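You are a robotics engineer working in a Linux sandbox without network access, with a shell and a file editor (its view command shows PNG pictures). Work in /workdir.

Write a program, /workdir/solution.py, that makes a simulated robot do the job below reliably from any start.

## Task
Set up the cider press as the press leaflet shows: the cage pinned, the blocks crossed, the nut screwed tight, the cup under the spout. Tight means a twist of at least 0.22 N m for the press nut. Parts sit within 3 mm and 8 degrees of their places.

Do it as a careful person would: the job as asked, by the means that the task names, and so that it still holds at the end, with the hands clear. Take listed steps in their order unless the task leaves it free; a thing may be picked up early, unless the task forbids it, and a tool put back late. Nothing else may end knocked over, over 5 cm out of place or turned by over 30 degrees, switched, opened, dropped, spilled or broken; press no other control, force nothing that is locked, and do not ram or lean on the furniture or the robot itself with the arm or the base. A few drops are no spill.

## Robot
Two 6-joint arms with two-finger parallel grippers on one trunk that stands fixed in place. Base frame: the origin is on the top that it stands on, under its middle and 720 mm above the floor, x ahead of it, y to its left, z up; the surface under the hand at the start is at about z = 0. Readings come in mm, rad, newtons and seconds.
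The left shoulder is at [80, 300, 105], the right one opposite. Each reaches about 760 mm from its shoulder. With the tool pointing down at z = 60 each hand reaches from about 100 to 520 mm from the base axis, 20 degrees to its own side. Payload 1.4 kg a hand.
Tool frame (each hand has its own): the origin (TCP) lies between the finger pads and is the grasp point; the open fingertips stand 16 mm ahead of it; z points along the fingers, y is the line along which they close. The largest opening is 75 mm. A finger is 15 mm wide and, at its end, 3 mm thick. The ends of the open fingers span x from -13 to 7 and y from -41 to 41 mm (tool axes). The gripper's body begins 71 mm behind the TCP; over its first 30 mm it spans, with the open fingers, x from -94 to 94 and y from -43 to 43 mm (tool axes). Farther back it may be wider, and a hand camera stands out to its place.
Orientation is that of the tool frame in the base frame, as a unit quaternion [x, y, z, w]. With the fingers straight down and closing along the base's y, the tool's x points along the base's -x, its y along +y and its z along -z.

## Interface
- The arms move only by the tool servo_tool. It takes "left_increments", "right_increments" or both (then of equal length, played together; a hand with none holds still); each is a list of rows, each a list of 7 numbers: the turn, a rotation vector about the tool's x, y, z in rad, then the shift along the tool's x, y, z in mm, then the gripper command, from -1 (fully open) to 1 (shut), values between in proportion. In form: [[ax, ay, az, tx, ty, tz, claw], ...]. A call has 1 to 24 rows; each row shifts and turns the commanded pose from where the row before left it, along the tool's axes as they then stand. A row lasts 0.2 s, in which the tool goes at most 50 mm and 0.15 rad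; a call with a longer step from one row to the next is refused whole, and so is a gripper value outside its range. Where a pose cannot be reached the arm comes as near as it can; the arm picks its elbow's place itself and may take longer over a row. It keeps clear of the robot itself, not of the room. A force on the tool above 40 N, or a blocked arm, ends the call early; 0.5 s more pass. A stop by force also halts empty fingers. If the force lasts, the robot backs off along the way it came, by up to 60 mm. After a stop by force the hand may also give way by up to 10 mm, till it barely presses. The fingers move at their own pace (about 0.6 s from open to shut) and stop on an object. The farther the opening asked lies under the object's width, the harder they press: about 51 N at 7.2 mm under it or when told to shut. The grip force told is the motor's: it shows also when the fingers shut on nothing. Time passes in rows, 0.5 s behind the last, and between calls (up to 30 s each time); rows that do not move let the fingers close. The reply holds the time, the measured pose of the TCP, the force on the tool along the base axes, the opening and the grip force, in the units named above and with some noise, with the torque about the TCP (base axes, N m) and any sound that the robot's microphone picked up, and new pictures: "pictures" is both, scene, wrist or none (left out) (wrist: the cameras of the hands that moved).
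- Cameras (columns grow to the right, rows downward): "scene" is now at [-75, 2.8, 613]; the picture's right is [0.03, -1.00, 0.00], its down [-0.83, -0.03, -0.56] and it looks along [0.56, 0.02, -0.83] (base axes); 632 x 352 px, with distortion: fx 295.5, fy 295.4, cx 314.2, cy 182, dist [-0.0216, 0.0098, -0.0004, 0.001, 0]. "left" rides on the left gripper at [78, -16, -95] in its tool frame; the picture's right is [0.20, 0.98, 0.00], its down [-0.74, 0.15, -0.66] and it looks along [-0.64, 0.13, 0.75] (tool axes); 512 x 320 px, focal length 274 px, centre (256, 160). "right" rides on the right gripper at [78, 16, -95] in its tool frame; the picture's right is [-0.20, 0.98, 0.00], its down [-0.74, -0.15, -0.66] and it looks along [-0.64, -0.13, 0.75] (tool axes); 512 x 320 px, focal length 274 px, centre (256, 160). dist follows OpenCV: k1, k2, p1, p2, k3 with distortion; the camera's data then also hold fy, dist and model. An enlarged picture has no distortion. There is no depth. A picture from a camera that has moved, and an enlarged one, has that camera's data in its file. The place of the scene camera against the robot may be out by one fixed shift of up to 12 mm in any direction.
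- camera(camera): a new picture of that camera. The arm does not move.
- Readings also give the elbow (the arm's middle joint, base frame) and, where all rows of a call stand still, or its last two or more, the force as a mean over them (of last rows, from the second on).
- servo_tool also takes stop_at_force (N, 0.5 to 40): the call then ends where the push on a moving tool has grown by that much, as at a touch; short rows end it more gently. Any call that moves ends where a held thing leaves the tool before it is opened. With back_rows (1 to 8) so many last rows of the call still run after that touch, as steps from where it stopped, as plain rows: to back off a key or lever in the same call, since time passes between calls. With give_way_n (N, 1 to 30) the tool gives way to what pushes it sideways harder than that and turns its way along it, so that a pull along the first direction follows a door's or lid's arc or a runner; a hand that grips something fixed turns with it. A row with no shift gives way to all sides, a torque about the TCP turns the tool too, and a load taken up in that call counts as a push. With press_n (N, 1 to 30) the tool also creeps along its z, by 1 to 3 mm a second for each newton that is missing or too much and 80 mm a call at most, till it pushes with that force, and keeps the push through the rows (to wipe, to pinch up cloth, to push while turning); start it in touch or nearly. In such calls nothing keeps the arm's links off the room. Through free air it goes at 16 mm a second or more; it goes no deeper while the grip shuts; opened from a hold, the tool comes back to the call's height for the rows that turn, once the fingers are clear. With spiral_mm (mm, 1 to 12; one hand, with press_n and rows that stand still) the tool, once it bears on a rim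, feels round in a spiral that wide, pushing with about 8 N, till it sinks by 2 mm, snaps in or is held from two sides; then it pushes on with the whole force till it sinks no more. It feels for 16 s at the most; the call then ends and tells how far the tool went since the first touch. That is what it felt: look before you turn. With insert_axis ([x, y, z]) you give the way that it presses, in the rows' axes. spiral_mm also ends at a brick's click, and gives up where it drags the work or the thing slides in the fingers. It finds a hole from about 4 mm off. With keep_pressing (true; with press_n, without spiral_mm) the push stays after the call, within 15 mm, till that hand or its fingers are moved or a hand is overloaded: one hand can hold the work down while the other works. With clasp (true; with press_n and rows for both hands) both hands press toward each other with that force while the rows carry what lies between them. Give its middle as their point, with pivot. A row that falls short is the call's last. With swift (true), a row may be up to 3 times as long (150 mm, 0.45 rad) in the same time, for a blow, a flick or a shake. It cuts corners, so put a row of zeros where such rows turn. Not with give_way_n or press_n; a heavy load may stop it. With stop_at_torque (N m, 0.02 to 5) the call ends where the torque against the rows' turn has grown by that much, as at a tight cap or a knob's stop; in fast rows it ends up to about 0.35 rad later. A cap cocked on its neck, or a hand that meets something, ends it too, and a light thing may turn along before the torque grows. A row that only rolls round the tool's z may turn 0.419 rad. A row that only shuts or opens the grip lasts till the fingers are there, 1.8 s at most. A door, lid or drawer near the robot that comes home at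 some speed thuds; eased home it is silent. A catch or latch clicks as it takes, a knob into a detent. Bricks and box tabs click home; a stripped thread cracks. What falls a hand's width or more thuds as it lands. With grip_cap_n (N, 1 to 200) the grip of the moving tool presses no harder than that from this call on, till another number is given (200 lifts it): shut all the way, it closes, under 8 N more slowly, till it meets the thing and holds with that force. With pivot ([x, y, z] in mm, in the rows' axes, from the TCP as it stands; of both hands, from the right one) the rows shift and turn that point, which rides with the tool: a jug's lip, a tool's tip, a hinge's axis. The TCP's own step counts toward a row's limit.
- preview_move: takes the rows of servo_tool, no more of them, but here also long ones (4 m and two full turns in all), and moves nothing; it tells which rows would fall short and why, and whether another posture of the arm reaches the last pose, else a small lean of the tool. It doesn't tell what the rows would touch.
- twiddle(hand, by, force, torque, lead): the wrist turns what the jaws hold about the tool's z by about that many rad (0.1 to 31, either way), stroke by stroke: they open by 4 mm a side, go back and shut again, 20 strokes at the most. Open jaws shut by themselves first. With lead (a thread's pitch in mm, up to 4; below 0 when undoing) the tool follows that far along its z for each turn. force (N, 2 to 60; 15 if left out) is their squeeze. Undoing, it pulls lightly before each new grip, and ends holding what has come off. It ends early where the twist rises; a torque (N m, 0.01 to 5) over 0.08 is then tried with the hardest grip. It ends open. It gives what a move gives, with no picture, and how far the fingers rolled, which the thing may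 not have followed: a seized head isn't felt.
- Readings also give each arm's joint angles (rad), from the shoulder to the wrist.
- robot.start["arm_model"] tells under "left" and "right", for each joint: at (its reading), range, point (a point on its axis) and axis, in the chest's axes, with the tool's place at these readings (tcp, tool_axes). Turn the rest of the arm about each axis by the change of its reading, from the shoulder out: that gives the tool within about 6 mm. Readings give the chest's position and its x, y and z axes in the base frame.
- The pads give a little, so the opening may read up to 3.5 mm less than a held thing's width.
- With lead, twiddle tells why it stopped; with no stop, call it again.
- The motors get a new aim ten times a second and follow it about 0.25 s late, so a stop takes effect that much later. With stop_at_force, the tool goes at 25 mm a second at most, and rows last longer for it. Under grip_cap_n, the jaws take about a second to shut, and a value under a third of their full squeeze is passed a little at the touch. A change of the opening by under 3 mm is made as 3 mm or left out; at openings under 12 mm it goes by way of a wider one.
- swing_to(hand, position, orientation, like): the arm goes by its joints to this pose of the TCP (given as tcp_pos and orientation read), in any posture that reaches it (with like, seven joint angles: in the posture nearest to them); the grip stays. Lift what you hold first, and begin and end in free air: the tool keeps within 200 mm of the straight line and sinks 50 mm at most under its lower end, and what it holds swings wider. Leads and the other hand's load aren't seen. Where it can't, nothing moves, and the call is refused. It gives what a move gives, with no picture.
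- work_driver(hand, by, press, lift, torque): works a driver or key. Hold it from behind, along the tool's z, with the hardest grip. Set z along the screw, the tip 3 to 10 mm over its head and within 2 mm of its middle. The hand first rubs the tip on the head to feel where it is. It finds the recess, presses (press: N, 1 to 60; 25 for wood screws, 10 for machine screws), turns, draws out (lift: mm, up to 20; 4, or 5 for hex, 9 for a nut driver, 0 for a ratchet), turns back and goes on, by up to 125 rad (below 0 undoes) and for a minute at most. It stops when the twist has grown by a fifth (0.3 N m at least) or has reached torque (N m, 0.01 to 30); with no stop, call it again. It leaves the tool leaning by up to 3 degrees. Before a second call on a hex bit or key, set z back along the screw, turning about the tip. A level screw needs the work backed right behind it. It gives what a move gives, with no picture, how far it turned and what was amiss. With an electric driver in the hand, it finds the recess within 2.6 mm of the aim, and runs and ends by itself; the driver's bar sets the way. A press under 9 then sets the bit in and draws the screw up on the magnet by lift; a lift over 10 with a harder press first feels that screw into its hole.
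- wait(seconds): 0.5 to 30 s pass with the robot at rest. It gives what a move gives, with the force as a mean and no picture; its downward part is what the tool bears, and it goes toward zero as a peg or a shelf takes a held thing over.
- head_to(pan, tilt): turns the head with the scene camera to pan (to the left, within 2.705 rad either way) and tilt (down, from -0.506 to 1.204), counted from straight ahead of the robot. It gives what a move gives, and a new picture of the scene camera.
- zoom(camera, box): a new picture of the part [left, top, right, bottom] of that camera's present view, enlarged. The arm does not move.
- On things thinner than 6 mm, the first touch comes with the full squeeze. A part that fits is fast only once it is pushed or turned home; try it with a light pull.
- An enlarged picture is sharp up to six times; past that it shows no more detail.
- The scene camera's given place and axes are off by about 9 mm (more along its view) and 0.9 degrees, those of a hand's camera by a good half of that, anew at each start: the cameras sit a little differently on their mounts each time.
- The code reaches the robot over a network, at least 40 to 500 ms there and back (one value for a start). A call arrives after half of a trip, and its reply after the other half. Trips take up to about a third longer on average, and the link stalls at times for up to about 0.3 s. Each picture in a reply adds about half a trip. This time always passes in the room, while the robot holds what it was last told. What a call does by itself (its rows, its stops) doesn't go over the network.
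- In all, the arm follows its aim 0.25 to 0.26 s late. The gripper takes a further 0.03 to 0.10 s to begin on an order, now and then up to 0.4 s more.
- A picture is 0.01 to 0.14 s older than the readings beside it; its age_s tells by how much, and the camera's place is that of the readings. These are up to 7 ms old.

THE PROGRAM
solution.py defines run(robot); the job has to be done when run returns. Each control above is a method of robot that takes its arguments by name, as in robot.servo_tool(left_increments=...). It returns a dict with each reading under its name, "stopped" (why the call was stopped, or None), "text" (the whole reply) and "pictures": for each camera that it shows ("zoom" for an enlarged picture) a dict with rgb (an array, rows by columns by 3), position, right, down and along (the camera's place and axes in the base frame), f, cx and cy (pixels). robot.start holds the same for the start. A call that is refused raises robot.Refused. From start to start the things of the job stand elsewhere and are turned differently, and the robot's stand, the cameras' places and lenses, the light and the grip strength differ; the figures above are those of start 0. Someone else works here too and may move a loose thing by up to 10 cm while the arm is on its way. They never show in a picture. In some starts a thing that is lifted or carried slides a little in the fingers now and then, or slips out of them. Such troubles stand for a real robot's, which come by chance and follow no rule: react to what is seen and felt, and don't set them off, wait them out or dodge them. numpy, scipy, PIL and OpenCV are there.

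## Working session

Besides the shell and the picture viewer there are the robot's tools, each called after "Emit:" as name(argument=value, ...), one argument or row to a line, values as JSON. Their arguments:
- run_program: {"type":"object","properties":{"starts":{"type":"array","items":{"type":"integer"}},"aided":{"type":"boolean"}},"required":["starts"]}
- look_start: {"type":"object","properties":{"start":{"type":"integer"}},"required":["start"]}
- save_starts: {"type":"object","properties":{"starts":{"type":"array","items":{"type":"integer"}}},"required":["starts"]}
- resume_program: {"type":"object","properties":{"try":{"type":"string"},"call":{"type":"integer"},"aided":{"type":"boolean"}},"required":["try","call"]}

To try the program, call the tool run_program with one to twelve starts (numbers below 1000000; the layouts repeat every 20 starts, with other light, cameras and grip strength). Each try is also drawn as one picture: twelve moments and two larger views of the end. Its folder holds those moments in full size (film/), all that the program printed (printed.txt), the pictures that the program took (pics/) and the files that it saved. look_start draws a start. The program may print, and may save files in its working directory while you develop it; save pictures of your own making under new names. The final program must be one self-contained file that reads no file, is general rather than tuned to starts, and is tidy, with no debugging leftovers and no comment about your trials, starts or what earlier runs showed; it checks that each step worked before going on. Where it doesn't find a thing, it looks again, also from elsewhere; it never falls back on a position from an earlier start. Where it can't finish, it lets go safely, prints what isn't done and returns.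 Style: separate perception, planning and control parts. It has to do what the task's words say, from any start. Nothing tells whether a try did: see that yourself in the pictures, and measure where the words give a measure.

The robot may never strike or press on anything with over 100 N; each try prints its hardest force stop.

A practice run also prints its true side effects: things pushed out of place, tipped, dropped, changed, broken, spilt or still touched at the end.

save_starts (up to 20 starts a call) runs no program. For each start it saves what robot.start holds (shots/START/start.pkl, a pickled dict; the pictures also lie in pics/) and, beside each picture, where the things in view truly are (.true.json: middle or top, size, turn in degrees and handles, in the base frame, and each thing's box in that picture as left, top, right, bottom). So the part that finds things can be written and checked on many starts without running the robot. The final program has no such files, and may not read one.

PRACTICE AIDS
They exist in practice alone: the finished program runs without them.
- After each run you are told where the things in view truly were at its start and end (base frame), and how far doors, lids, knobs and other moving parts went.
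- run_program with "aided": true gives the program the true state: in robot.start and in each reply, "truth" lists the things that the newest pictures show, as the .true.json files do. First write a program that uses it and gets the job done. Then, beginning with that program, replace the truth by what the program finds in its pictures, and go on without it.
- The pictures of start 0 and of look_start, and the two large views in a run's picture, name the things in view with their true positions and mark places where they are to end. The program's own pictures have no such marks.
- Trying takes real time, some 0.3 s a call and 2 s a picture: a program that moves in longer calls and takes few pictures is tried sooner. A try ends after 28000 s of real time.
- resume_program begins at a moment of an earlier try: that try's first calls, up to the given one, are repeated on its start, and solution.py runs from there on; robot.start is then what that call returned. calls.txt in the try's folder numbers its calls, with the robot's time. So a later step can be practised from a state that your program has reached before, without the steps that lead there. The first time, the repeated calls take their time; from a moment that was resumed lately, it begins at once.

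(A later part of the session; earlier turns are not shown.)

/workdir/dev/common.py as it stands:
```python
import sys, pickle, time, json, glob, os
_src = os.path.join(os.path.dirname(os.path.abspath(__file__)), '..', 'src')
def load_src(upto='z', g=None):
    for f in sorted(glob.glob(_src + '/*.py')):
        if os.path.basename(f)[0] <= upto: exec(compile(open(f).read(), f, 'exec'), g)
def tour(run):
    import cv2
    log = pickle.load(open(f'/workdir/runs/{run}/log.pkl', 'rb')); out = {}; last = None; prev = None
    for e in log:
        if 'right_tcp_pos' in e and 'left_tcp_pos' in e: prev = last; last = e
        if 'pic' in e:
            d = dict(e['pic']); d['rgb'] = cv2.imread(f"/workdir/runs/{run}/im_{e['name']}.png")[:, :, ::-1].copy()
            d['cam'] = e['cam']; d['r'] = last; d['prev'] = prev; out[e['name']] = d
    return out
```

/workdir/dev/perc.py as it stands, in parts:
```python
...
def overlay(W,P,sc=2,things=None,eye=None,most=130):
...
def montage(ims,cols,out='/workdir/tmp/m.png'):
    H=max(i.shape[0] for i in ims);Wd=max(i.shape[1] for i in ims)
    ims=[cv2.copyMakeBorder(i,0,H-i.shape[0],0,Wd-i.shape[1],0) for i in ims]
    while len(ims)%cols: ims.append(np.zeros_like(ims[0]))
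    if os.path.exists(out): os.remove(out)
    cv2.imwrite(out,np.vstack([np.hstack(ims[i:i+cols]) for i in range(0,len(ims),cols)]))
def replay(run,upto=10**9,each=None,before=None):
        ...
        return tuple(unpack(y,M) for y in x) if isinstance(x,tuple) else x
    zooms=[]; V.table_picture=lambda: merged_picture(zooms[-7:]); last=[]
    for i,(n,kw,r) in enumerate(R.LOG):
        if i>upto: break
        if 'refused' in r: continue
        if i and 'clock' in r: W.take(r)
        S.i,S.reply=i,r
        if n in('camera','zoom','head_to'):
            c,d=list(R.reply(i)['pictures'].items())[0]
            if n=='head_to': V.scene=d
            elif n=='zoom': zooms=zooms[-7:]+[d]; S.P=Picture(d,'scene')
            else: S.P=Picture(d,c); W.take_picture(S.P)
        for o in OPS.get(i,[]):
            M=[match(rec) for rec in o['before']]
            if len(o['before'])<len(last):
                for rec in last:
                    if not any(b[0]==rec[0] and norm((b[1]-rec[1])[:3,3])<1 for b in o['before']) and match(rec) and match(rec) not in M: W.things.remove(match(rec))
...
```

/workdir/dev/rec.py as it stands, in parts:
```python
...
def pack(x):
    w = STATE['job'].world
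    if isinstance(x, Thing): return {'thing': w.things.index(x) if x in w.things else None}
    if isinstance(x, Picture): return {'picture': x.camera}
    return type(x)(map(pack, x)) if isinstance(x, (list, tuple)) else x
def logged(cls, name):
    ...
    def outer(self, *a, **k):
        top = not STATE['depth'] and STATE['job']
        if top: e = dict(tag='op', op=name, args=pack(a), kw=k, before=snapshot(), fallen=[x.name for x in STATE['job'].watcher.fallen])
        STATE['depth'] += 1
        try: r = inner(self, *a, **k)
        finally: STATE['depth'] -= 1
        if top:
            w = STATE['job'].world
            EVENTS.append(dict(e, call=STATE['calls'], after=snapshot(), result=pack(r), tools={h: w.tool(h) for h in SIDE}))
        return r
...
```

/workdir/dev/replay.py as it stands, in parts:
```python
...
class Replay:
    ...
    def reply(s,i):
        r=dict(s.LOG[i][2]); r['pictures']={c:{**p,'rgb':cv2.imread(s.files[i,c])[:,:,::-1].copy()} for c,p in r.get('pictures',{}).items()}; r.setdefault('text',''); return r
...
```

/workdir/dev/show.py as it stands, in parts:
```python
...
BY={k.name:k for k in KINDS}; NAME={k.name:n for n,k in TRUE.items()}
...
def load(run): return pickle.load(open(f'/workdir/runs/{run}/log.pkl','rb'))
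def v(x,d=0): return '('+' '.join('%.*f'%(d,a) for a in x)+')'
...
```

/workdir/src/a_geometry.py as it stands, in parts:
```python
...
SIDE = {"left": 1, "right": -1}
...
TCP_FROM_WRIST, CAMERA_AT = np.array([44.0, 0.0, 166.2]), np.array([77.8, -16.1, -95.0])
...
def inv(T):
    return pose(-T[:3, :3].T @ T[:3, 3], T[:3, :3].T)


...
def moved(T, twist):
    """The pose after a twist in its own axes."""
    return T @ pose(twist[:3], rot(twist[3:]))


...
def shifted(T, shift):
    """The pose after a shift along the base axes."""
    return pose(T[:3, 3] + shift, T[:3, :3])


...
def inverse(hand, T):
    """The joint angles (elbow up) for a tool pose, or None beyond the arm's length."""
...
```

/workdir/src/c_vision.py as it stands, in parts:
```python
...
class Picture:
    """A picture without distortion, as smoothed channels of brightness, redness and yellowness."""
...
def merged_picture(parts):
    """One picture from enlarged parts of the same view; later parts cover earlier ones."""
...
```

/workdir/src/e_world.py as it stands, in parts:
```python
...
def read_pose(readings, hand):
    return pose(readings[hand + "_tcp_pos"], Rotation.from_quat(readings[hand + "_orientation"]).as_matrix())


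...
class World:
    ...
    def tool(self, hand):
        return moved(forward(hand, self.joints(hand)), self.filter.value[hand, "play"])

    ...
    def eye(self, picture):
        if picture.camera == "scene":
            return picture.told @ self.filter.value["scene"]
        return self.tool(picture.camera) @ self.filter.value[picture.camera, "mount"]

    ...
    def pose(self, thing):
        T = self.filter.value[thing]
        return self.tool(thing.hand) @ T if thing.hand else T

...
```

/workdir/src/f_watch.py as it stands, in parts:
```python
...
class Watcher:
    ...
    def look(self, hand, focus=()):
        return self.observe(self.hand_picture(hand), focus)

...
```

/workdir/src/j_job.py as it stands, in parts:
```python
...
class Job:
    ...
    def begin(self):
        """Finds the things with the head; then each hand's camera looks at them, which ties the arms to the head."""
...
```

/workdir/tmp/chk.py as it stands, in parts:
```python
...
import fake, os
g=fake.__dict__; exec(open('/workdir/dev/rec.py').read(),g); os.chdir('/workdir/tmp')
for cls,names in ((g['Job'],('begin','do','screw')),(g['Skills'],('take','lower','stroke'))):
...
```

```bash
cd /workdir; export OMP_NUM_THREADS=1 OPENBLAS_NUM_THREADS=1
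cat > dev/look.py <<'EOF'
"""look.py RUN calls..: montage of pictures with the LOGGED estimate drawn in (fast). SC, COLS, MOST env; a call 'sN' shows the survey ending at N"""
from perc import *
run=sys.argv[1]; R=Replay(run); ims=[]
for a in sys.argv[2:]:
    i=int(a.lstrip('s')); c,d=list(R.reply(i)['pictures'].items())[0]
    P=merged_picture([R.reply(k)['pictures']['zoom'] for k in range(i-6,i+1)]) if a[0]=='s' else Picture(d,'scene' if c=='zoom' else c)
    e=[e for e in R.EV if 'op' in e and e['call']<=i][-1]; eye=e.get('eye') if e['call']==i else None
    th=[(BY[r[0]].shape,r[1]) for r in e['after'] if not r[3] or os.environ.get('LOST')]
    sc=float(os.environ.get('SC',1.25))*(0.7 if a[0]=='s' else 1)
    im=overlay(None,P,sc,th,eye if eye is not None else P.told,int(os.environ.get('MOST',130)) if eye is not None else 0)
    cv2.putText(im,a,(3,16),0,0.6,(0,255,255),2); ims.append(im)
montage(ims,int(os.environ.get('COLS',2)))
EOF
python3 - <<'EOF'
import re
s=open('/workdir/dev/rec.py').read()
s=s.replace("result=pack(r), tools={h: w.tool(h) for h in SIDE}))","result=pack(r), tools={h: w.tool(h) for h in SIDE},\n                               eye=next((w.eye(x) for x in a if isinstance(x, Picture)), w.eye(Picture(self.scene, 'scene')) if name == 'survey' else None)))")
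open('/workdir/dev/rec.py','w').write(s)
EOF
SC=1.2 python3 dev/look.py 009_start2 s572 574 576 577
```

```text
(no output)
```

View /workdir/tmp/m.png

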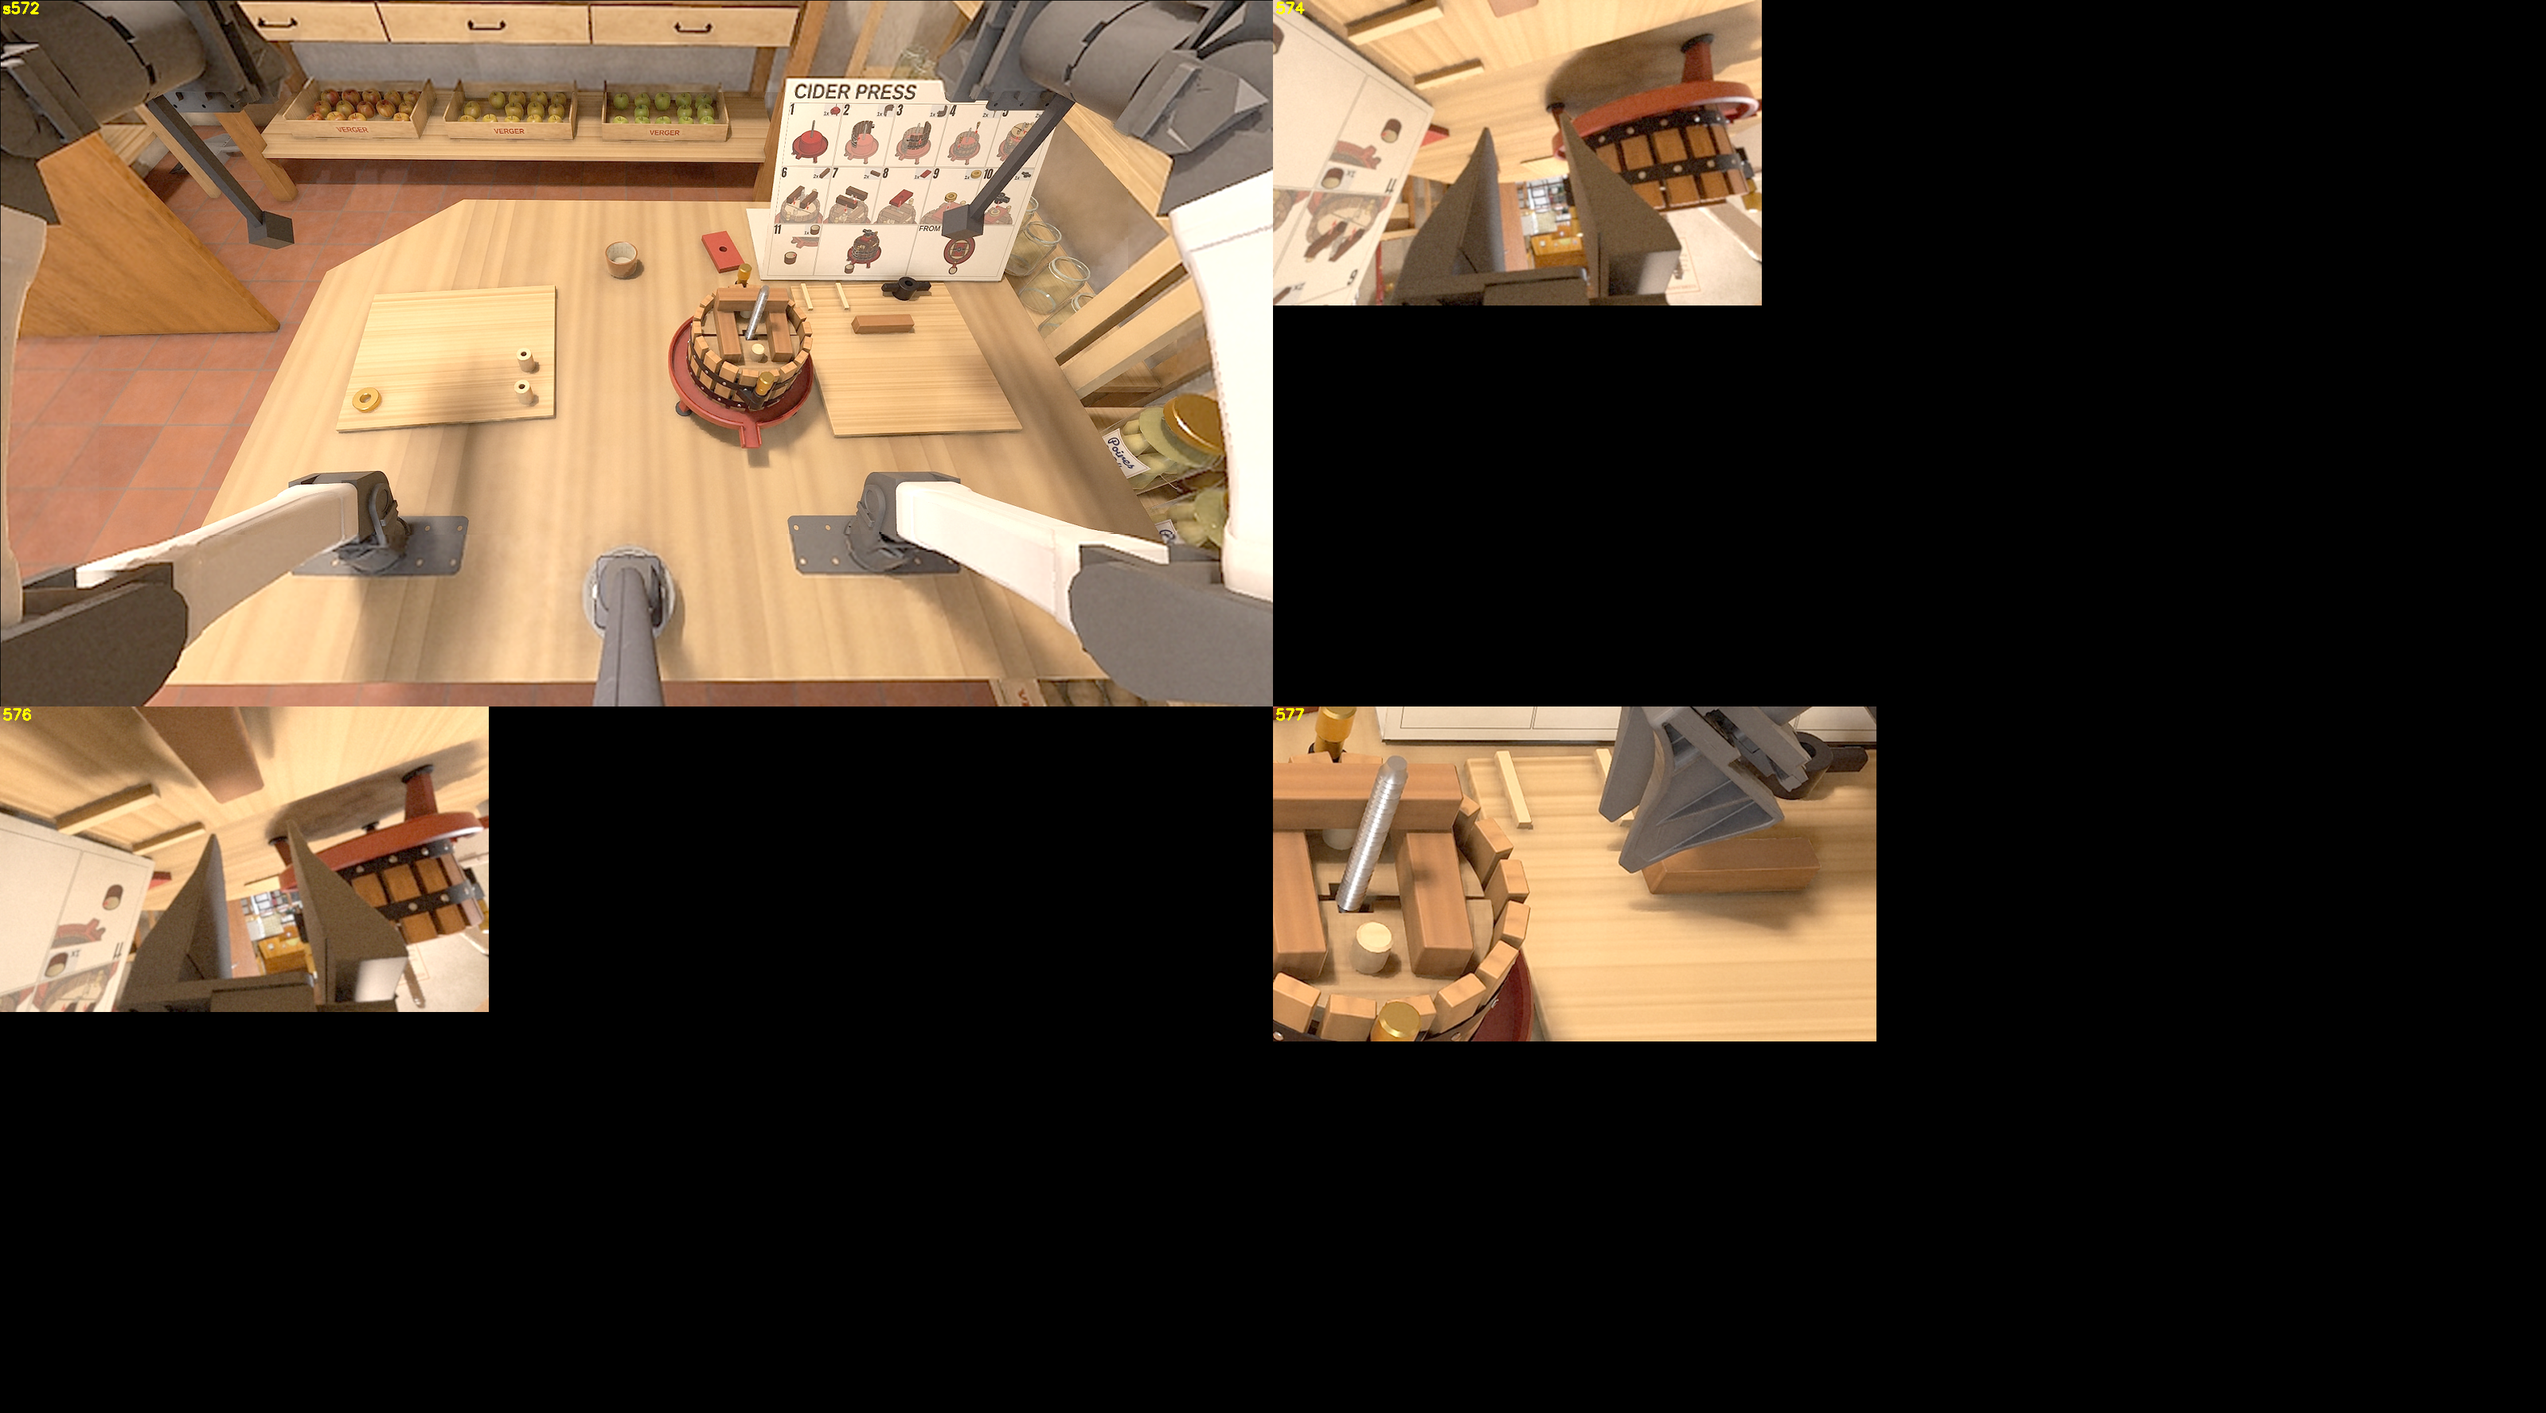

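```bash
cd /workdir; export OMP_NUM_THREADS=1 OPENBLAS_NUM_THREADS=1
python3 dev/show.py 009_start8 562 680 | grep -v 'zoom $' | cut -c1-130
```

```text
562 zoom pres (-10.3 -7.7 1.3) bloc (-11.5 -5.3 2.3) t2/6 
 562>do thrust plate
 562>take plate right 0.5
563 t764 r n22 d74.1 (349.3 -257.3 197.0) F(2 -0 -0) g63.9 
564 t768 r n14 d130.7 (439.2 -313.5 97.5) F(-7 -2 -3) g63.9 
565 camera plat (-17.1 -13.7 -0.2)
566 t770 r n6 d44.9 (440.1 -335.9 59.4) F(-1 0 2) g63.9 
567 camera plat (-17.0 -13.6 -0.2)
568 t773 r n8 d24.0 (440.5 -337.7 37.4) F(-0 -0 1) g63.9 stop_at_f=18.0 
569 t775 r n1 d0.0 (440.6 -337.7 37.5) F(1 1 3) g47.4 grip_cap_=200.0 
570 t777 r n6 d29.9 (436.9 -337.6 52.9) F(-1 1 -4) g47.4 stop_at_f=None 
571 camera plat* (-16.2 -14.2 0.4) t2/2
 571>lower 
572 t783 r n22 d328.7 (290.7 -151.1 272.2) F(3 2 2) g47.4 
573 t785 r n4 d27.8 (274.6 -145.8 252.0) F(0 -0 -2) g47.4 
574 camera pres (-10.3 -7.6 1.3) plat* (-9.8 -7.2 2.2) t2/3
575 zoom pres (-10.3 -7.6 1.3) plat* (-10.1 -7.2 2.1) t2/3
576 t787 r n4 d6.0 (278.8 -144.8 251.7) F(-0 0 -2) g47.4 
577 t788 r n2 d2.9 (279.5 -145.4 252.6) F(-0 -0 -5) g47.4 
578 camera pres (-10.3 -7.6 1.3) plat* (-9.8 -7.1 1.3) t1/1
579 zoom pres (-10.3 -7.6 1.3) plat* (-10.1 -7.2 1.2) t1/1
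580 t791 r n5 d13.1 (281.4 -143.7 241.9) F(0 0 -3) g47.4 stop_at_f=18.0 
581 camera pres (-10.3 -7.6 1.3) plat* (-10.1 -7.5 1.0)
582 zoom pres (-10.3 -7.6 1.3) plat* (-10.3 -7.4 1.0)
583 t793 r n1 d2.6 (279.8 -145.9 238.8) F(-0 2 -4) g47.4 
584 t794 r n1 d1.5 (279.3 -145.2 238.7) F(-0 -1 -4) g47.4 
585 t795 r n1 d1.4 (279.6 -143.1 241.4) F(1 -2 -8) g47.4 
586 t796 r n2 d2.4 (280.1 -143.3 241.1) F(0 0 -2) g47.4 
587 camera pres (-10.3 -7.6 1.3) plat* (-9.8 -7.7 1.0)
588 zoom pres (-10.3 -7.6 1.3) plat* (-10.0 -7.6 1.0)
589 t798 r n1 d1.5 (280.7 -144.8 240.2) F(-1 1 -2) g47.4 
590 t799 r n1 d0.9 (279.4 -146.0 238.4) F(1 1 -1) g47.4 
591 t800 r n1 d1.8 (278.7 -145.1 238.5) F(-0 -4 -7) g47.4 
592 t801 r n1 d1.8 (280.2 -145.3 239.0) F(1 1 -3) g47.4 
593 t804 r n7 d20.1 (281.3 -146.0 220.7) F(-1 1 -2) g47.4 stop_at_f=18.0 
594 camera pres (-10.3 -7.7 1.3) plat* (-9.3 -7.3 1.4)
595 zoom pres (-10.3 -7.7 1.3) plat* (-9.7 -7.2 1.3)
596 t807 r n8 d24.3 (280.3 -144.4 196.3) F(2 -0 -1) g47.4 stop_at_f=18.0 
597 camera pres (-10.2 -7.7 1.3) plat* (-10.9 -6.6 1.2)
598 zoom pres (-10.2 -7.6 1.3) plat* (-10.7 -6.8 1.3)
599 t809 r n2 d5.0 (280.3 -145.0 192.9) F(2 0 -1) g47.4 stop_at_f=18.0 
600 camera pres (-10.2 -7.7 1.3) plat* (-10.7 -7.0 1.8)
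601 zoom pres (-10.2 -7.6 1.3) plat* (-10.5 -6.9 1.8)
602 t811 r n1 d1.7 (279.7 -144.1 192.8) F(-1 -5 -6) g47.4 
603 t812 r n1 d1.9 (280.3 -144.7 192.5) F(-2 -0 -1) g47.4 
604 t813 r n1 d1.5 (280.5 -144.8 192.2) F(-1 -2 -2) g47.4 
605 t814 r n1 d1.3 (280.8 -144.5 192.0) F(-3 -2 -2) g47.4 
 605>let_go plate
606 t815 r n1 d0.0 (284.1 -142.2 194.3) F(-0 -0 -1) g64.3 
607 t818 r n10 d62.0 (257.9 -142.6 249.3) F(1 -1 -2) g64.3 
608 camera pres (-10.2 -7.6 1.3) plat (-10.4 -6.9 1.6) t4/6
609 zoom pres (-10.2 -7.6 1.3) plat (-10.7 -7.0 1.8) t4/6
 609>do washer
 609>look_again washer
 609>look_for washer
610 t823 r n10 d262.4 (365.3 -286.4 425.8) F(-1 1 -2) g64.3 
618 t831 l n20 d319.4 (176.7 143.7 119.5) F(1 1 0) g26.1 
619 camera wash (5.1 -4.9 1.6) t35/34
 619>drag washer left
620 t836 l n13 d142.2 (165.4 266.4 49.4) F(0 -0 1) g0.0 
621 camera wash (6.6 -5.2 1.4) t35/34
622 zoom wash (6.6 -5.2 1.4) t35/34
623 t838 l n4 d6.9 (168.3 272.0 43.9) F(0 -0 2) g0.0 
624 t840 l n6 d18.3 (167.7 271.5 40.5) F(1 0 1) g0.0 
625 t841 l n15 d52.7 (167.7 271.5 40.5) F(1 -1 0) g0.0 stop_at_f=18.0  
626 t844 l n11 d70.4 (154.7 264.2 107.1) F(0 1 -1) g0.0 
627 camera wash (8.7 -3.5 -0.1) t35/34
628 zoom wash (8.1 -4.2 0.1) t35/34 
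 628>take washer left 6.5
629 t850 l n11 d37.3 (181.3 266.5 94.9) F(1 -1 2) g51.3 
630 camera wash (8.8 -3.8 -0.3) t34/34
631 t852 l n6 d44.3 (171.3 271.5 52.1) F(2 -1 2) g51.3 
632 camera wash (9.0 -3.8 -0.2) t35/34
633 t854 l n2 d2.5 (171.8 273.8 52.4) F(-1 -1 -2) g51.3 
634 t856 l n8 d23.5 (178.9 275.8 30.3) F(-0 -0 1) g51.3 stop_at_f=18.0 
635 t857 l n1 d1.4 (178.5 275.3 30.2) F(-0 0 1) g51.3 
636 t859 l n1 d0.0 (178.3 277.8 30.9) F(-0 0 1) g34.6 grip_cap_=200.0 
637 t861 l n6 d29.9 (178.0 275.4 56.4) F(-1 -0 -2) g34.6 stop_at_f=None 
638 camera wash* (8.4 -3.3 0.5) t34/30
 638>lower 
639 t866 l n21 d395.7 (305.5 -136.2 241.7) F(6 -4 3) g34.6 
640 camera pres (-8.5 -9.7 1.4) wash* (-8.2 -10.5 1.8) t1/4
641 zoom pres (-8.5 -9.7 1.4) wash* (-8.3 -10.6 1.6) t2/4
642 t869 l n3 d5.8 (302.1 -138.5 241.6) F(-1 0 -1) g34.6 
643 t870 l n2 d3.1 (302.4 -138.5 238.9) F(-6 5 -5) g34.6 
644 t871 l n2 d5.6 (302.2 -138.8 240.3) F(-1 0 -2) g34.6 
645 t872 l n2 d4.1 (301.9 -138.9 242.5) F(-1 1 -1) g34.6 
646 camera pres (-8.4 -9.8 1.4) wash* (-8.3 -10.1 1.7) t1/3
647 zoom pres (-8.5 -9.7 1.4) wash* (-8.3 -10.2 1.6) t1/3
648 t875 l n5 d13.3 (301.6 -139.5 230.8) F(-6 5 -5) g34.6 stop_at_f=18.0 
649 camera pres (-8.4 -9.8 1.4) wash* (-7.7 -9.7 1.3) t1/2
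650 zoom pres (-8.4 -9.8 1.4) wash* (-7.8 -9.8 1.2) t1/2
651 t877 l n1 d2.3 (303.0 -139.8 228.4) F(-10 7 -6) g34.6 
652 t879 l n6 d18.7 (302.2 -140.4 207.0) F(2 -2 -0) g34.6 stop_at_f=18.0 
653 camera pres (-8.4 -9.8 1.4) wash* (-8.1 -9.7 1.7) t1/2
654 zoom pres (-8.4 -9.8 1.4) wash* (-8.1 -9.8 1.6) t1/2
655 t882 l n2 d3.4 (301.7 -140.0 208.7) F(4 -4 2) g34.6 
656 t883 l n5 d12.9 (302.5 -139.9 197.5) F(1 0 0) g34.6 stop_at_f=18.0 
657 camera pres (-8.4 -9.8 1.4) wash* (-8.6 -10.5 2.0) t0/2
658 zoom pres (-8.4 -9.8 1.4) wash* (-8.7 -10.5 1.9) t0/2
659 t885 l n1 d1.8 (302.3 -139.4 195.7) F(4 -2 2) g34.6 
660 t886 l n2 d3.4 (301.8 -139.7 195.4) F(1 -0 -1) g34.6 stop_at_f=18.0 
661 camera pres (-8.4 -9.8 1.4) wash* (-8.3 -10.3 1.8) t1/2
662 zoom pres (-8.4 -9.8 1.4) wash* (-8.4 -10.4 1.7) t1/2
663 t889 l n2 d3.2 (302.0 -139.4 195.2) F(-2 2 -1) g34.6 
664 t890 l n2 d3.0 (301.8 -140.5 195.3) F(3 -2 3) g34.6 
665 t892 l n10 d49.5 (301.9 -138.5 230.5) F(7 -4 2) g34.6 
666 camera pres (-8.5 -9.9 1.4) wash* (-7.8 -10.4 2.3) t1/1
667 zoom pres (-8.6 -9.8 1.4) wash* (-8.0 -10.3 2.1) t1/1
668 t895 l n5 d14.4 (301.3 -138.2 236.8) F(0 -0 -1) g34.6 
669 t897 l n3 d8.1 (301.1 -138.6 240.0) F(1 -1 0) g34.6 
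670 t898 l n2 d5.0 (300.4 -139.1 240.7) F(9 -5 4) g34.6 
671 t899 l n2 d4.4 (300.7 -138.9 240.9) F(-0 -0 -1) g34.6 
672 camera pres (-8.7 -9.8 1.4) wash* (-8.3 -10.0 2.3) t1/2
673 zoom pres (-8.6 -9.8 1.4) wash* (-8.3 -10.1 2.3) t0/2
674 t901 l n2 d4.1 (300.6 -138.7 242.4) F(-0 1 -1) g34.6 
675 t903 l n2 d3.1 (300.6 -138.7 242.4) F(-0 1 -2) g34.6 
676 t904 l n2 d3.1 (300.1 -139.2 241.1) F(-8 6 -6) g34.6 
677 t905 l n2 d4.3 (300.0 -138.4 244.6) F(-1 0 -1) g34.6 
678 t907 l n5 d15.8 (302.1 -139.8 228.7) F(6 -4 2) g34.6 stop_at_f=18.0 
679 camera pres (-8.6 -9.8 1.4) wash* (-8.3 -9.8 2.4) t1/2
680 zoom pres (-8.7 -9.8 1.4) wash* (-8.5 -10.0 2.3) t1/2
```

```bash
cd /workdir; export OMP_NUM_THREADS=1 OPENBLAS_NUM_THREADS=1
python3 dev/show.py 009_start8 353 382 | cut -c1-130;python3 dev/show.py 009_start8 420 442 | cut -c1-130; python3 - <<'EOF'
import sys; sys.path.insert(0,'/workdir/dev')
from show import *
LOG,EV=load('009_start8')
for i in (382,442,475,562,609,737):
    print(i,[(v(t['centre']),t['yaw'],t['tilt']) for t in LOG[i][2]['truth'] if t['name'] in('pressing block','half-moon lid') and t['centre'][2]>100])
EOF
```

```text
353 camera bloc* (-17.8 -11.0 1.1) t1/1
 353>lower 
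354 t494 r n21 d353.0 (252.9 -93.7 225.2) F(0 -2 -3) g21.0 
355 t495 r n2 d28.2 (249.2 -98.4 196.7) F(-1 -1 0) g21.0 
356 camera pres (-10.3 -6.9 1.2) bloc* (-6.4 -7.1 0.6)
357 zoom pres (-10.3 -6.9 1.2) bloc*? (-6.5 -7.1 0.6)
358 t497 r n3 d3.6 (251.5 -96.7 194.1) F(-2 -1 -2) g21.0 
359 camera pres (-10.2 -6.9 1.2) bloc* (-7.4 -7.0 0.6)
360 zoom pres (-10.2 -6.9 1.2) bloc* (-7.8 -6.8 0.6)
361 t500 r n7 d22.3 (253.2 -108.2 176.1) F(0 2 0) g21.0 stop_at_f=18.0 
362 camera pres (-10.2 -6.9 1.2) bloc* (-7.9 -6.6 1.5) t0/1
363 zoom pres (-10.2 -6.9 1.2) bloc*? (-7.9 -6.6 1.5) t0/1
364 t502 r n2 d2.9 (251.9 -111.3 176.3) F(-1 2 1) g21.0 
365 camera pres (-10.2 -6.9 1.2) bloc* (-8.0 -6.5 1.5)
366 zoom pres (-10.2 -6.9 1.2) bloc*? (-8.0 -6.5 1.5)
367 t506 r n7 d22.6 (252.6 -111.4 154.3) F(0 1 0) g21.0 stop_at_f=18.0 
368 camera pres (-10.2 -6.9 1.2) bloc* (-8.5 -6.9 1.8)
369 zoom pres (-10.2 -6.9 1.2) bloc*? (-8.5 -6.9 1.8)
370 t508 r n2 d1.0 (251.1 -111.1 153.0) F(0 2 1) g21.0 
371 t509 r n1 d1.2 (252.5 -110.8 153.1) F(-1 -0 -0) g21.0 
372 t510 r n2 d3.3 (253.4 -111.2 151.2) F(-2 -2 -3) g21.0 stop_at_f=18.0 
373 camera pres (-10.2 -6.9 1.2) bloc* (-8.6 -7.1 1.7)
374 zoom pres (-10.2 -6.9 1.2) bloc*? (-8.6 -7.2 1.7)
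375 t512 r n1 d2.2 (252.5 -109.9 151.1) F(0 0 2) g21.0 
376 t513 r n1 d1.8 (252.1 -109.6 150.8) F(4 0 2) g21.0 
377 t514 r n1 d1.6 (252.3 -109.8 150.9) F(0 0 3) g21.0 
378 t515 r n1 d1.6 (253.1 -110.8 150.7) F(0 3 4) g21.0 
 378>let_go block
379 t516 r n1 d0.0 (251.9 -110.8 148.9) F(1 -0 -0) g33.0 
380 t519 r n11 d62.5 (222.2 -111.3 198.1) F(1 -1 -3) g33.0 
381 camera pres (-10.2 -6.9 1.2) bloc (-8.8 -7.6 1.1)
382 zoom pres (-10.2 -6.9 1.2) bloc (-9.2 -7.5 1.2) 
 382>do right lower block
 382>take block right 3.5 via

420 t580 r n2 d2.1 (258.0 -190.8 195.0) F(-1 -0 -3) g21.1 
421 t582 r n8 d22.9 (256.5 -177.0 179.1) F(1 0 2) g21.1 stop_at_f=18.0 
422 camera pres (-10.5 -7.0 1.2) bloc* (-9.8 -6.2 0.8)
423 zoom pres (-10.5 -7.0 1.2) bloc*? (-9.8 -6.2 0.8)
424 t584 r n1 d2.4 (256.1 -175.4 177.4) F(0 -2 1) g21.1 
425 t585 r n1 d1.0 (257.8 -175.8 177.4) F(-2 1 1) g21.1 
426 t586 r n1 d0.8 (257.6 -175.0 176.9) F(-1 1 -0) g21.1 
427 t587 r n1 d1.1 (256.5 -176.1 176.0) F(-1 -1 -0) g21.1 
428 t589 r n7 d21.6 (257.1 -175.0 155.6) F(0 0 0) g21.0 stop_at_f=18.0 
429 camera pres (-10.5 -7.0 1.2) bloc* (-9.7 -7.3 1.0) t0/1
430 zoom pres (-10.5 -7.0 1.2) bloc*? (-9.7 -7.3 1.0) t0/1
431 t591 r n1 d1.4 (256.2 -175.7 154.2) F(1 2 1) g21.0 
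432 t592 r n2 d3.4 (256.7 -176.7 151.7) F(-1 1 0) g21.0 stop_at_f=18.0 
433 camera pres (-10.5 -7.0 1.2) bloc* (-9.6 -7.8 1.3) t0/1
434 zoom pres (-10.5 -7.0 1.2) bloc*? (-9.6 -7.8 1.3) t0/1
435 t594 r n1 d1.1 (256.2 -175.5 151.6) F(0 -2 2) g21.0 
436 t595 r n1 d1.1 (257.7 -176.1 151.7) F(-1 1 2) g21.0 
437 t596 r n1 d1.2 (257.3 -175.6 151.7) F(-0 -0 2) g21.0 
438 t597 r n1 d1.1 (257.2 -175.9 151.4) F(1 2 2) g21.0 
 438>let_go block
439 t598 r n1 d0.0 (257.5 -175.9 151.4) F(1 1 1) g28.1 
440 t601 r n11 d60.1 (223.0 -175.1 197.4) F(0 -1 -2) g28.1 
441 camera pres (-10.4 -7.0 1.2) bloc (-10.0 -7.0 0.7)
442 zoom pres (-10.4 -7.0 1.2) bloc (-10.1 -7.3 0.8) 
 442>do far upper block
 442>take block right 1.5

382 [('(262 -156 124)', 91.0, 0), ('(324 -155 124)', -90.0, 0), ('(293 -123 131)', -1.0, 0)]
442 [('(262 -156 124)', 91.0, 0), ('(324 -155 124)', -90.0, 0), ('(293 -123 131)', -1.0, 0), ('(291 -187 131)', 0.0, 0)]
475 [('(262 -156 124)', 91.0, 0), ('(324 -155 124)', -90.0, 0), ('(323 -155 153)', -90.0, 0), ('(293 -123 131)', -1.0, 0), ('(292 -187 131)', 0.0, 0)]
562 [('(262 -156 124)', 91.0, 0), ('(324 -155 124)', -90.0, 0), ('(313 -155 149)', -112.0, 27), ('(293 -123 131)', -1.0, 0), ('(262 -157 151)', 90.0, 6)]
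609 [('(262 -156 123)', 91.0, 0), ('(324 -154 123)', -90.0, 0), ('(317 -154 151)', -111.0, 6), ('(293 -123 131)', -1.0, 0), ('(262 -158 150)', 90.0, 6)]
737 [('(262 -156 123)', 91.0, 0), ('(324 -154 123)', -90.0, 0), ('(317 -154 151)', -111.0, 6), ('(293 -123 131)', -1.0, 0), ('(262 -158 150)', 90.0, 6)]
```

```bash
cd /workdir; export OMP_NUM_THREADS=1 OPENBLAS_NUM_THREADS=1
cat > tmp/t.py <<'EOF'
import sys; sys.path.insert(0,'/workdir/dev')
from show import *
run,h,a,b=sys.argv[1],sys.argv[2],int(sys.argv[3]),int(sys.argv[4])
LOG,EV=load(run); cmd=read_pose(LOG[0][2],h); r0=LOG[0][2]
def told(p): 
    u,_,w=np.linalg.svd(np.array([p['right'],p['down'],p['along']]).T); return pose(p['position'],u@w)
M=inv(cmd)@told(r0['pictures'][h]); M[:3,3]=CAMERA_AT*[1,SIDE[h],1]; sh=(told(r0['pictures'][h])@inv(M)-cmd)[:3,3]
for i,(n,kw,r) in enumerate(LOG):
    rows=kw.get(h+'_increments')
    if rows:
        q0=inverse(h,cmd)
        for x in rows: cmd=moved(cmd,np.array(x[3:6]+x[:3]))
    if a<=i<=b:
        if 'clock' in r: print(i,'t%.1f'%r['clock'],'lag',v((inverse(h,cmd)-inverse(h,read_pose(r,h)))*1000),*(['   n%d dcmd'%len(rows),v((inverse(h,cmd)-q0)*1000)] if rows else []))
        elif h in r['pictures']: print(i,'   pic lag',v((inverse(h,cmd)-inverse(h,shifted(told(r['pictures'][h])@inv(M),-sh)))*1000))
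EOF
python3 tmp/t.py 009_start8 left 1 14;python3 tmp/t.py 009_start8 left 45 50; echo; python3 tmp/t.py 009_start8 left 639 652; echo;  python3 tmp/t.py 009_start8 right 354 372; grep -A12 '^354 ' runs/009_start8/calls.txt | cut -c1-40 | tr '\n' ';'
```

```text
1 t2.0 lag (4 -6 -0 -3 4 0)    n6 dcmd (2 -387 222 -285 5 3)
2 t4.8 lag (3 -3 1 -6 2 -2)    n10 dcmd (1 -635 271 -605 6 -13)
3 t6.8 lag (4 -3 1 -5 6 -1)
4 t9.8 lag (5 -3 1 -5 7 -1)
5 t11.3 lag (5 -3 1 -5 7 -1)
13 t32.9 lag (2 13 -11 6 3 3)    n21 dcmd (557 1285 -880 346 128 175)
14 t34.0 lag (4 -4 11 -5 4 -0)    n2 dcmd (19 31 -3 -3 4 6)
46 t77.7 lag (5 -4 -5 -3 10 2)    n20 dcmd (-528 -633 -15 -764 651 1634)
47 t84.6 lag (3 -2 -7 1 6 1)
48 t88.3 lag (3 -2 -6 -0 6 1)
50 t90.8 lag (3 -2 -6 -1 7 3)

639 t866.3 lag (147 7 128 -227 68 161)    n21 dcmd (359 806 -1531 99 -780 1722)
640    pic lag (148 6 130 -229 67 160)
642 t868.7 lag (150 51 28 -156 79 144)    n3 dcmd (12 51 -115 82 16 -16)
643 t869.9 lag (152 101 -94 -77 87 131)    n2 dcmd (3 53 -120 79 13 -13)
644 t871.1 lag (154 188 -281 38 91 124)    n2 dcmd (3 84 -190 112 8 -11)

354 t493.6 lag (12 -0 16 -10 14 9)    n21 dcmd (1429 226 -772 817 547 844)
355 t494.8 lag (6 5 9 -11 12 9)    n2 dcmd (-2 16 79 -26 -1 -1)
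356    pic lag (8 8 8 -10 13 11)
358 t497.1 lag (8 2 11 -12 8 14)    n3 dcmd (-9 6 3 -10 -13 17)
359    pic lag (7 5 6 -8 8 17)
361 t500.2 lag (6 -11 18 -12 7 10)    n7 dcmd (-36 -62 114 -73 -17 -36)
362    pic lag (4 -10 18 -14 5 7)
364 t502.3 lag (4 -11 17 -16 3 0)    n2 dcmd (-3 -15 10 -2 -3 -11)
365    pic lag (5 -10 16 -15 3 -0)
367 t505.6 lag (8 -9 17 -16 6 4)    n7 dcmd (0 -8 95 -88 -1 -7)
368    pic lag (7 -7 16 -14 5 4)
370 t507.8 lag (6 -5 13 -15 7 2)    n2 dcmd (-0 -3 5 -7 -6 -11)
371 t508.8 lag (9 -2 9 -10 10 2)    n1 dcmd (-1 3 -3 -2 2 -3)
372 t510.0 lag (12 -1 12 -9 8 7)    n2 dcmd (3 2 11 -9 3 1)
354 493.6 s servo_tool;355 494.8 s servo_tool;356 495.0 s camera;357 495.5 s zoom;358 497.1 s servo_tool;359 497.4 s camera;360 497.8 s zoom;361 500.2 s servo_tool;362 500.4 s camera;363 500.9 s zoom;364 502.3 s servo_tool;365 502.6 s camera;366 503.1 s zoom;Traceback (most recent call last):
  File "/workdir/tmp/t.py", line 14, in <module>
    if 'clock' in r: print(i,'t%.1f'%r['clock'],'lag',v((inverse(h,cmd)-inverse(h,read_pose(r,h)))*1000),*(['   n%d dcmd'%len(rows),v((inverse(h,cmd)-q0)*1000)] if rows else []))
                                                         ~~~~~~~~~~~~~~^~~~~~~~~~~~~~~~~~~~~~~~~~
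TypeError: unsupported operand type(s) for -: 'NoneType' and 'float'
```

```bash
cd /workdir; export OMP_NUM_THREADS=1 OPENBLAS_NUM_THREADS=1
python3 dev/show.py 009_start10 200 217 | cut -c1-150;python3 dev/show.py 009_start10 510 523 | cut -c1-130; python3 dev/show.py 009_start10 547 558 | cut -c1-190;
```

```text
200 camera lid* (-0.6 -0.3 0.1) t1/1
 200>lower 
201 t228 r n18 d337.7 (356.4 -152.5 202.9) F(-3 -3 -2) g14.5 
202 camera pres (-3.4 0.5 0.7) low- (-3.5 -0.1 -0.0) high (-3.1 1.0 -0.3) lid* (-2.8 1.2 0.9)
203 zoom pres (-3.4 0.5 0.7) low- (-3.5 0.1 -0.1) high (-3.2 1.0 -0.3) lid* (-2.8 1.4 0.9)
204 t230 r n2 d4.5 (357.1 -151.8 198.2) F(0 0 0) g14.5 
205 t233 r n11 d39.0 (336.9 -151.1 182.8) F(2 1 5) g14.5 stop_at_f=18.0 
206 camera pres (-3.4 0.6 0.7) low- (-3.4 0.0 -0.2) high (-3.0 1.0 -0.4) lid* (-3.3 0.5 0.9) t7/13
207 zoom pres (-3.4 0.6 0.7) low- (-3.4 0.1 -0.2) high (-3.0 1.0 -0.4) lid* (-3.1 0.8 1.0) t8/13 
208 t235 r n9 d24.7 (342.5 -153.3 185.6) F(5 2 3) g14.5 
209 camera pres (-2.9 0.4 0.7) low- (-2.6 -0.3 -0.4) high (-2.3 0.8 -0.5) lid* (-1.9 0.1 0.4) t1/2
210 zoom pres (-3.4 0.8 0.7) low- (-3.2 0.0 -0.4) high (-2.8 1.1 -0.6) lid* (-2.3 0.9 0.2) t2/2
211 t237 r n7 d20.6 (343.0 -154.4 185.2) F(-1 0 -2) g14.5 
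212 t238 r n5 d20.6 (343.7 -154.9 185.2) F(-2 -1 -2) g14.5 
213 camera pres (-3.6 1.0 0.7) low- (-3.2 0.1 -0.5) high (-2.7 1.3 -0.6) lid* (-2.5 0.3 0.2) t2/2
214 zoom pres (-3.6 1.0 0.7) low- (-3.3 0.1 -0.5) high (-2.7 1.3 -0.6) lid* (-2.5 0.6 0.3) t2/2
215 t239 r n7 d19.8 (344.2 -154.5 185.2) F(-0 -0 0) g14.5 
216 t240 r n4 d19.5 (344.7 -154.9 185.4) F(-1 -0 -0) g14.5 
 216!lower lid does not go into its place
 216>recover 
 216>withdraw left
 216>withdraw right
217 t242 r n5 d35.2 (338.7 -158.3 216.4) F(-0 1 -2) g14.5 
 217>set_down lid
 217>lower 

510 zoom pres (-4.1 -0.2 0.9) bloc (-3.9 -0.1 -0.2) 
 510>do near upper block
 510>take block right 2.7
511 t596 r n9 d210.1 (344.2 -354.5 91.8) F(1 0 1) g38.1 
512 camera bloc (-3.7 -0.2 -1.1)
513 t598 r n6 d42.3 (342.9 -334.3 55.5) F(-0 1 1) g38.1 
514 camera bloc (-3.6 0.1 -1.2)
515 t600 r n2 d4.1 (342.4 -329.6 53.7) F(1 -1 -0) g38.1 
516 t601 r n2 d3.3 (344.5 -329.7 55.0) F(0 0 -0) g38.1 
517 t603 r n7 d22.5 (346.6 -330.8 36.6) F(-1 1 1) g38.1 stop_at_f=18.0 
518 t604 r n2 d4.6 (344.5 -330.6 32.6) F(0 1 1) g38.1 
519 t605 r n1 d0.0 (344.9 -329.8 32.8) F(-1 -1 1) g21.1 grip_cap_=200.0 
520 t606 r n6 d29.8 (343.5 -329.5 57.3) F(2 0 -2) g21.1 stop_at_f=None 
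521 camera bloc* (-3.3 -0.4 -1.6)
 521>lower 
 521!lower block cannot be put down as it is held
 521>recover 
 521>withdraw left
 521>withdraw right
522 t608 r n6 d39.8 (344.3 -330.1 97.2) F(0 -0 -1) g21.1 
 522>set_down block
 522>lower 
523 t609 r n2 d34.4 (345.2 -330.1 68.2) F(1 -1 2) g21.1 

547 zoom  
 547>do near upper block
 547>take block right 2.7
548 t635 r n21 d313.9 (347.0 -354.6 91.3) F(-0 1 0) g38.1 
549 camera bloc (-3.4 -0.5 -1.1)
550 t636 r n6 d43.3 (342.6 -330.7 56.3) F(2 -3 -0) g38.1 
551 camera bloc (-3.3 -0.4 -1.1)
552 t638 r n3 d2.0 (343.3 -328.4 55.9) F(-3 1 0) g38.1 
553 t640 r n8 d23.5 (344.9 -329.1 36.0) F(0 0 1) g38.1 stop_at_f=18.0 
554 t641 r n2 d3.8 (344.2 -328.3 30.8) F(-3 2 0) g38.1 
555 t642 r n1 d1.8 (343.7 -329.1 30.8) F(2 -2 -1) g38.1 
556 t643 r n1 d0.0 (343.8 -329.0 30.8) F(0 0 0) g21.1 grip_cap_=200.0 
557 t644 r n6 d29.8 (343.1 -328.6 57.4) F(-0 1 -2) g0.0 stop_at_f=None STOP stopped in row 6 (right hand): the held thing left the tool; the commanded pose is now the 
 557!take block slipped out of fingers
 557>recover 
 557>withdraw left
 557>withdraw right
558 t646 r n6 d39.8 (343.0 -328.7 94.7) F(0 0 -3) g0.0 
```

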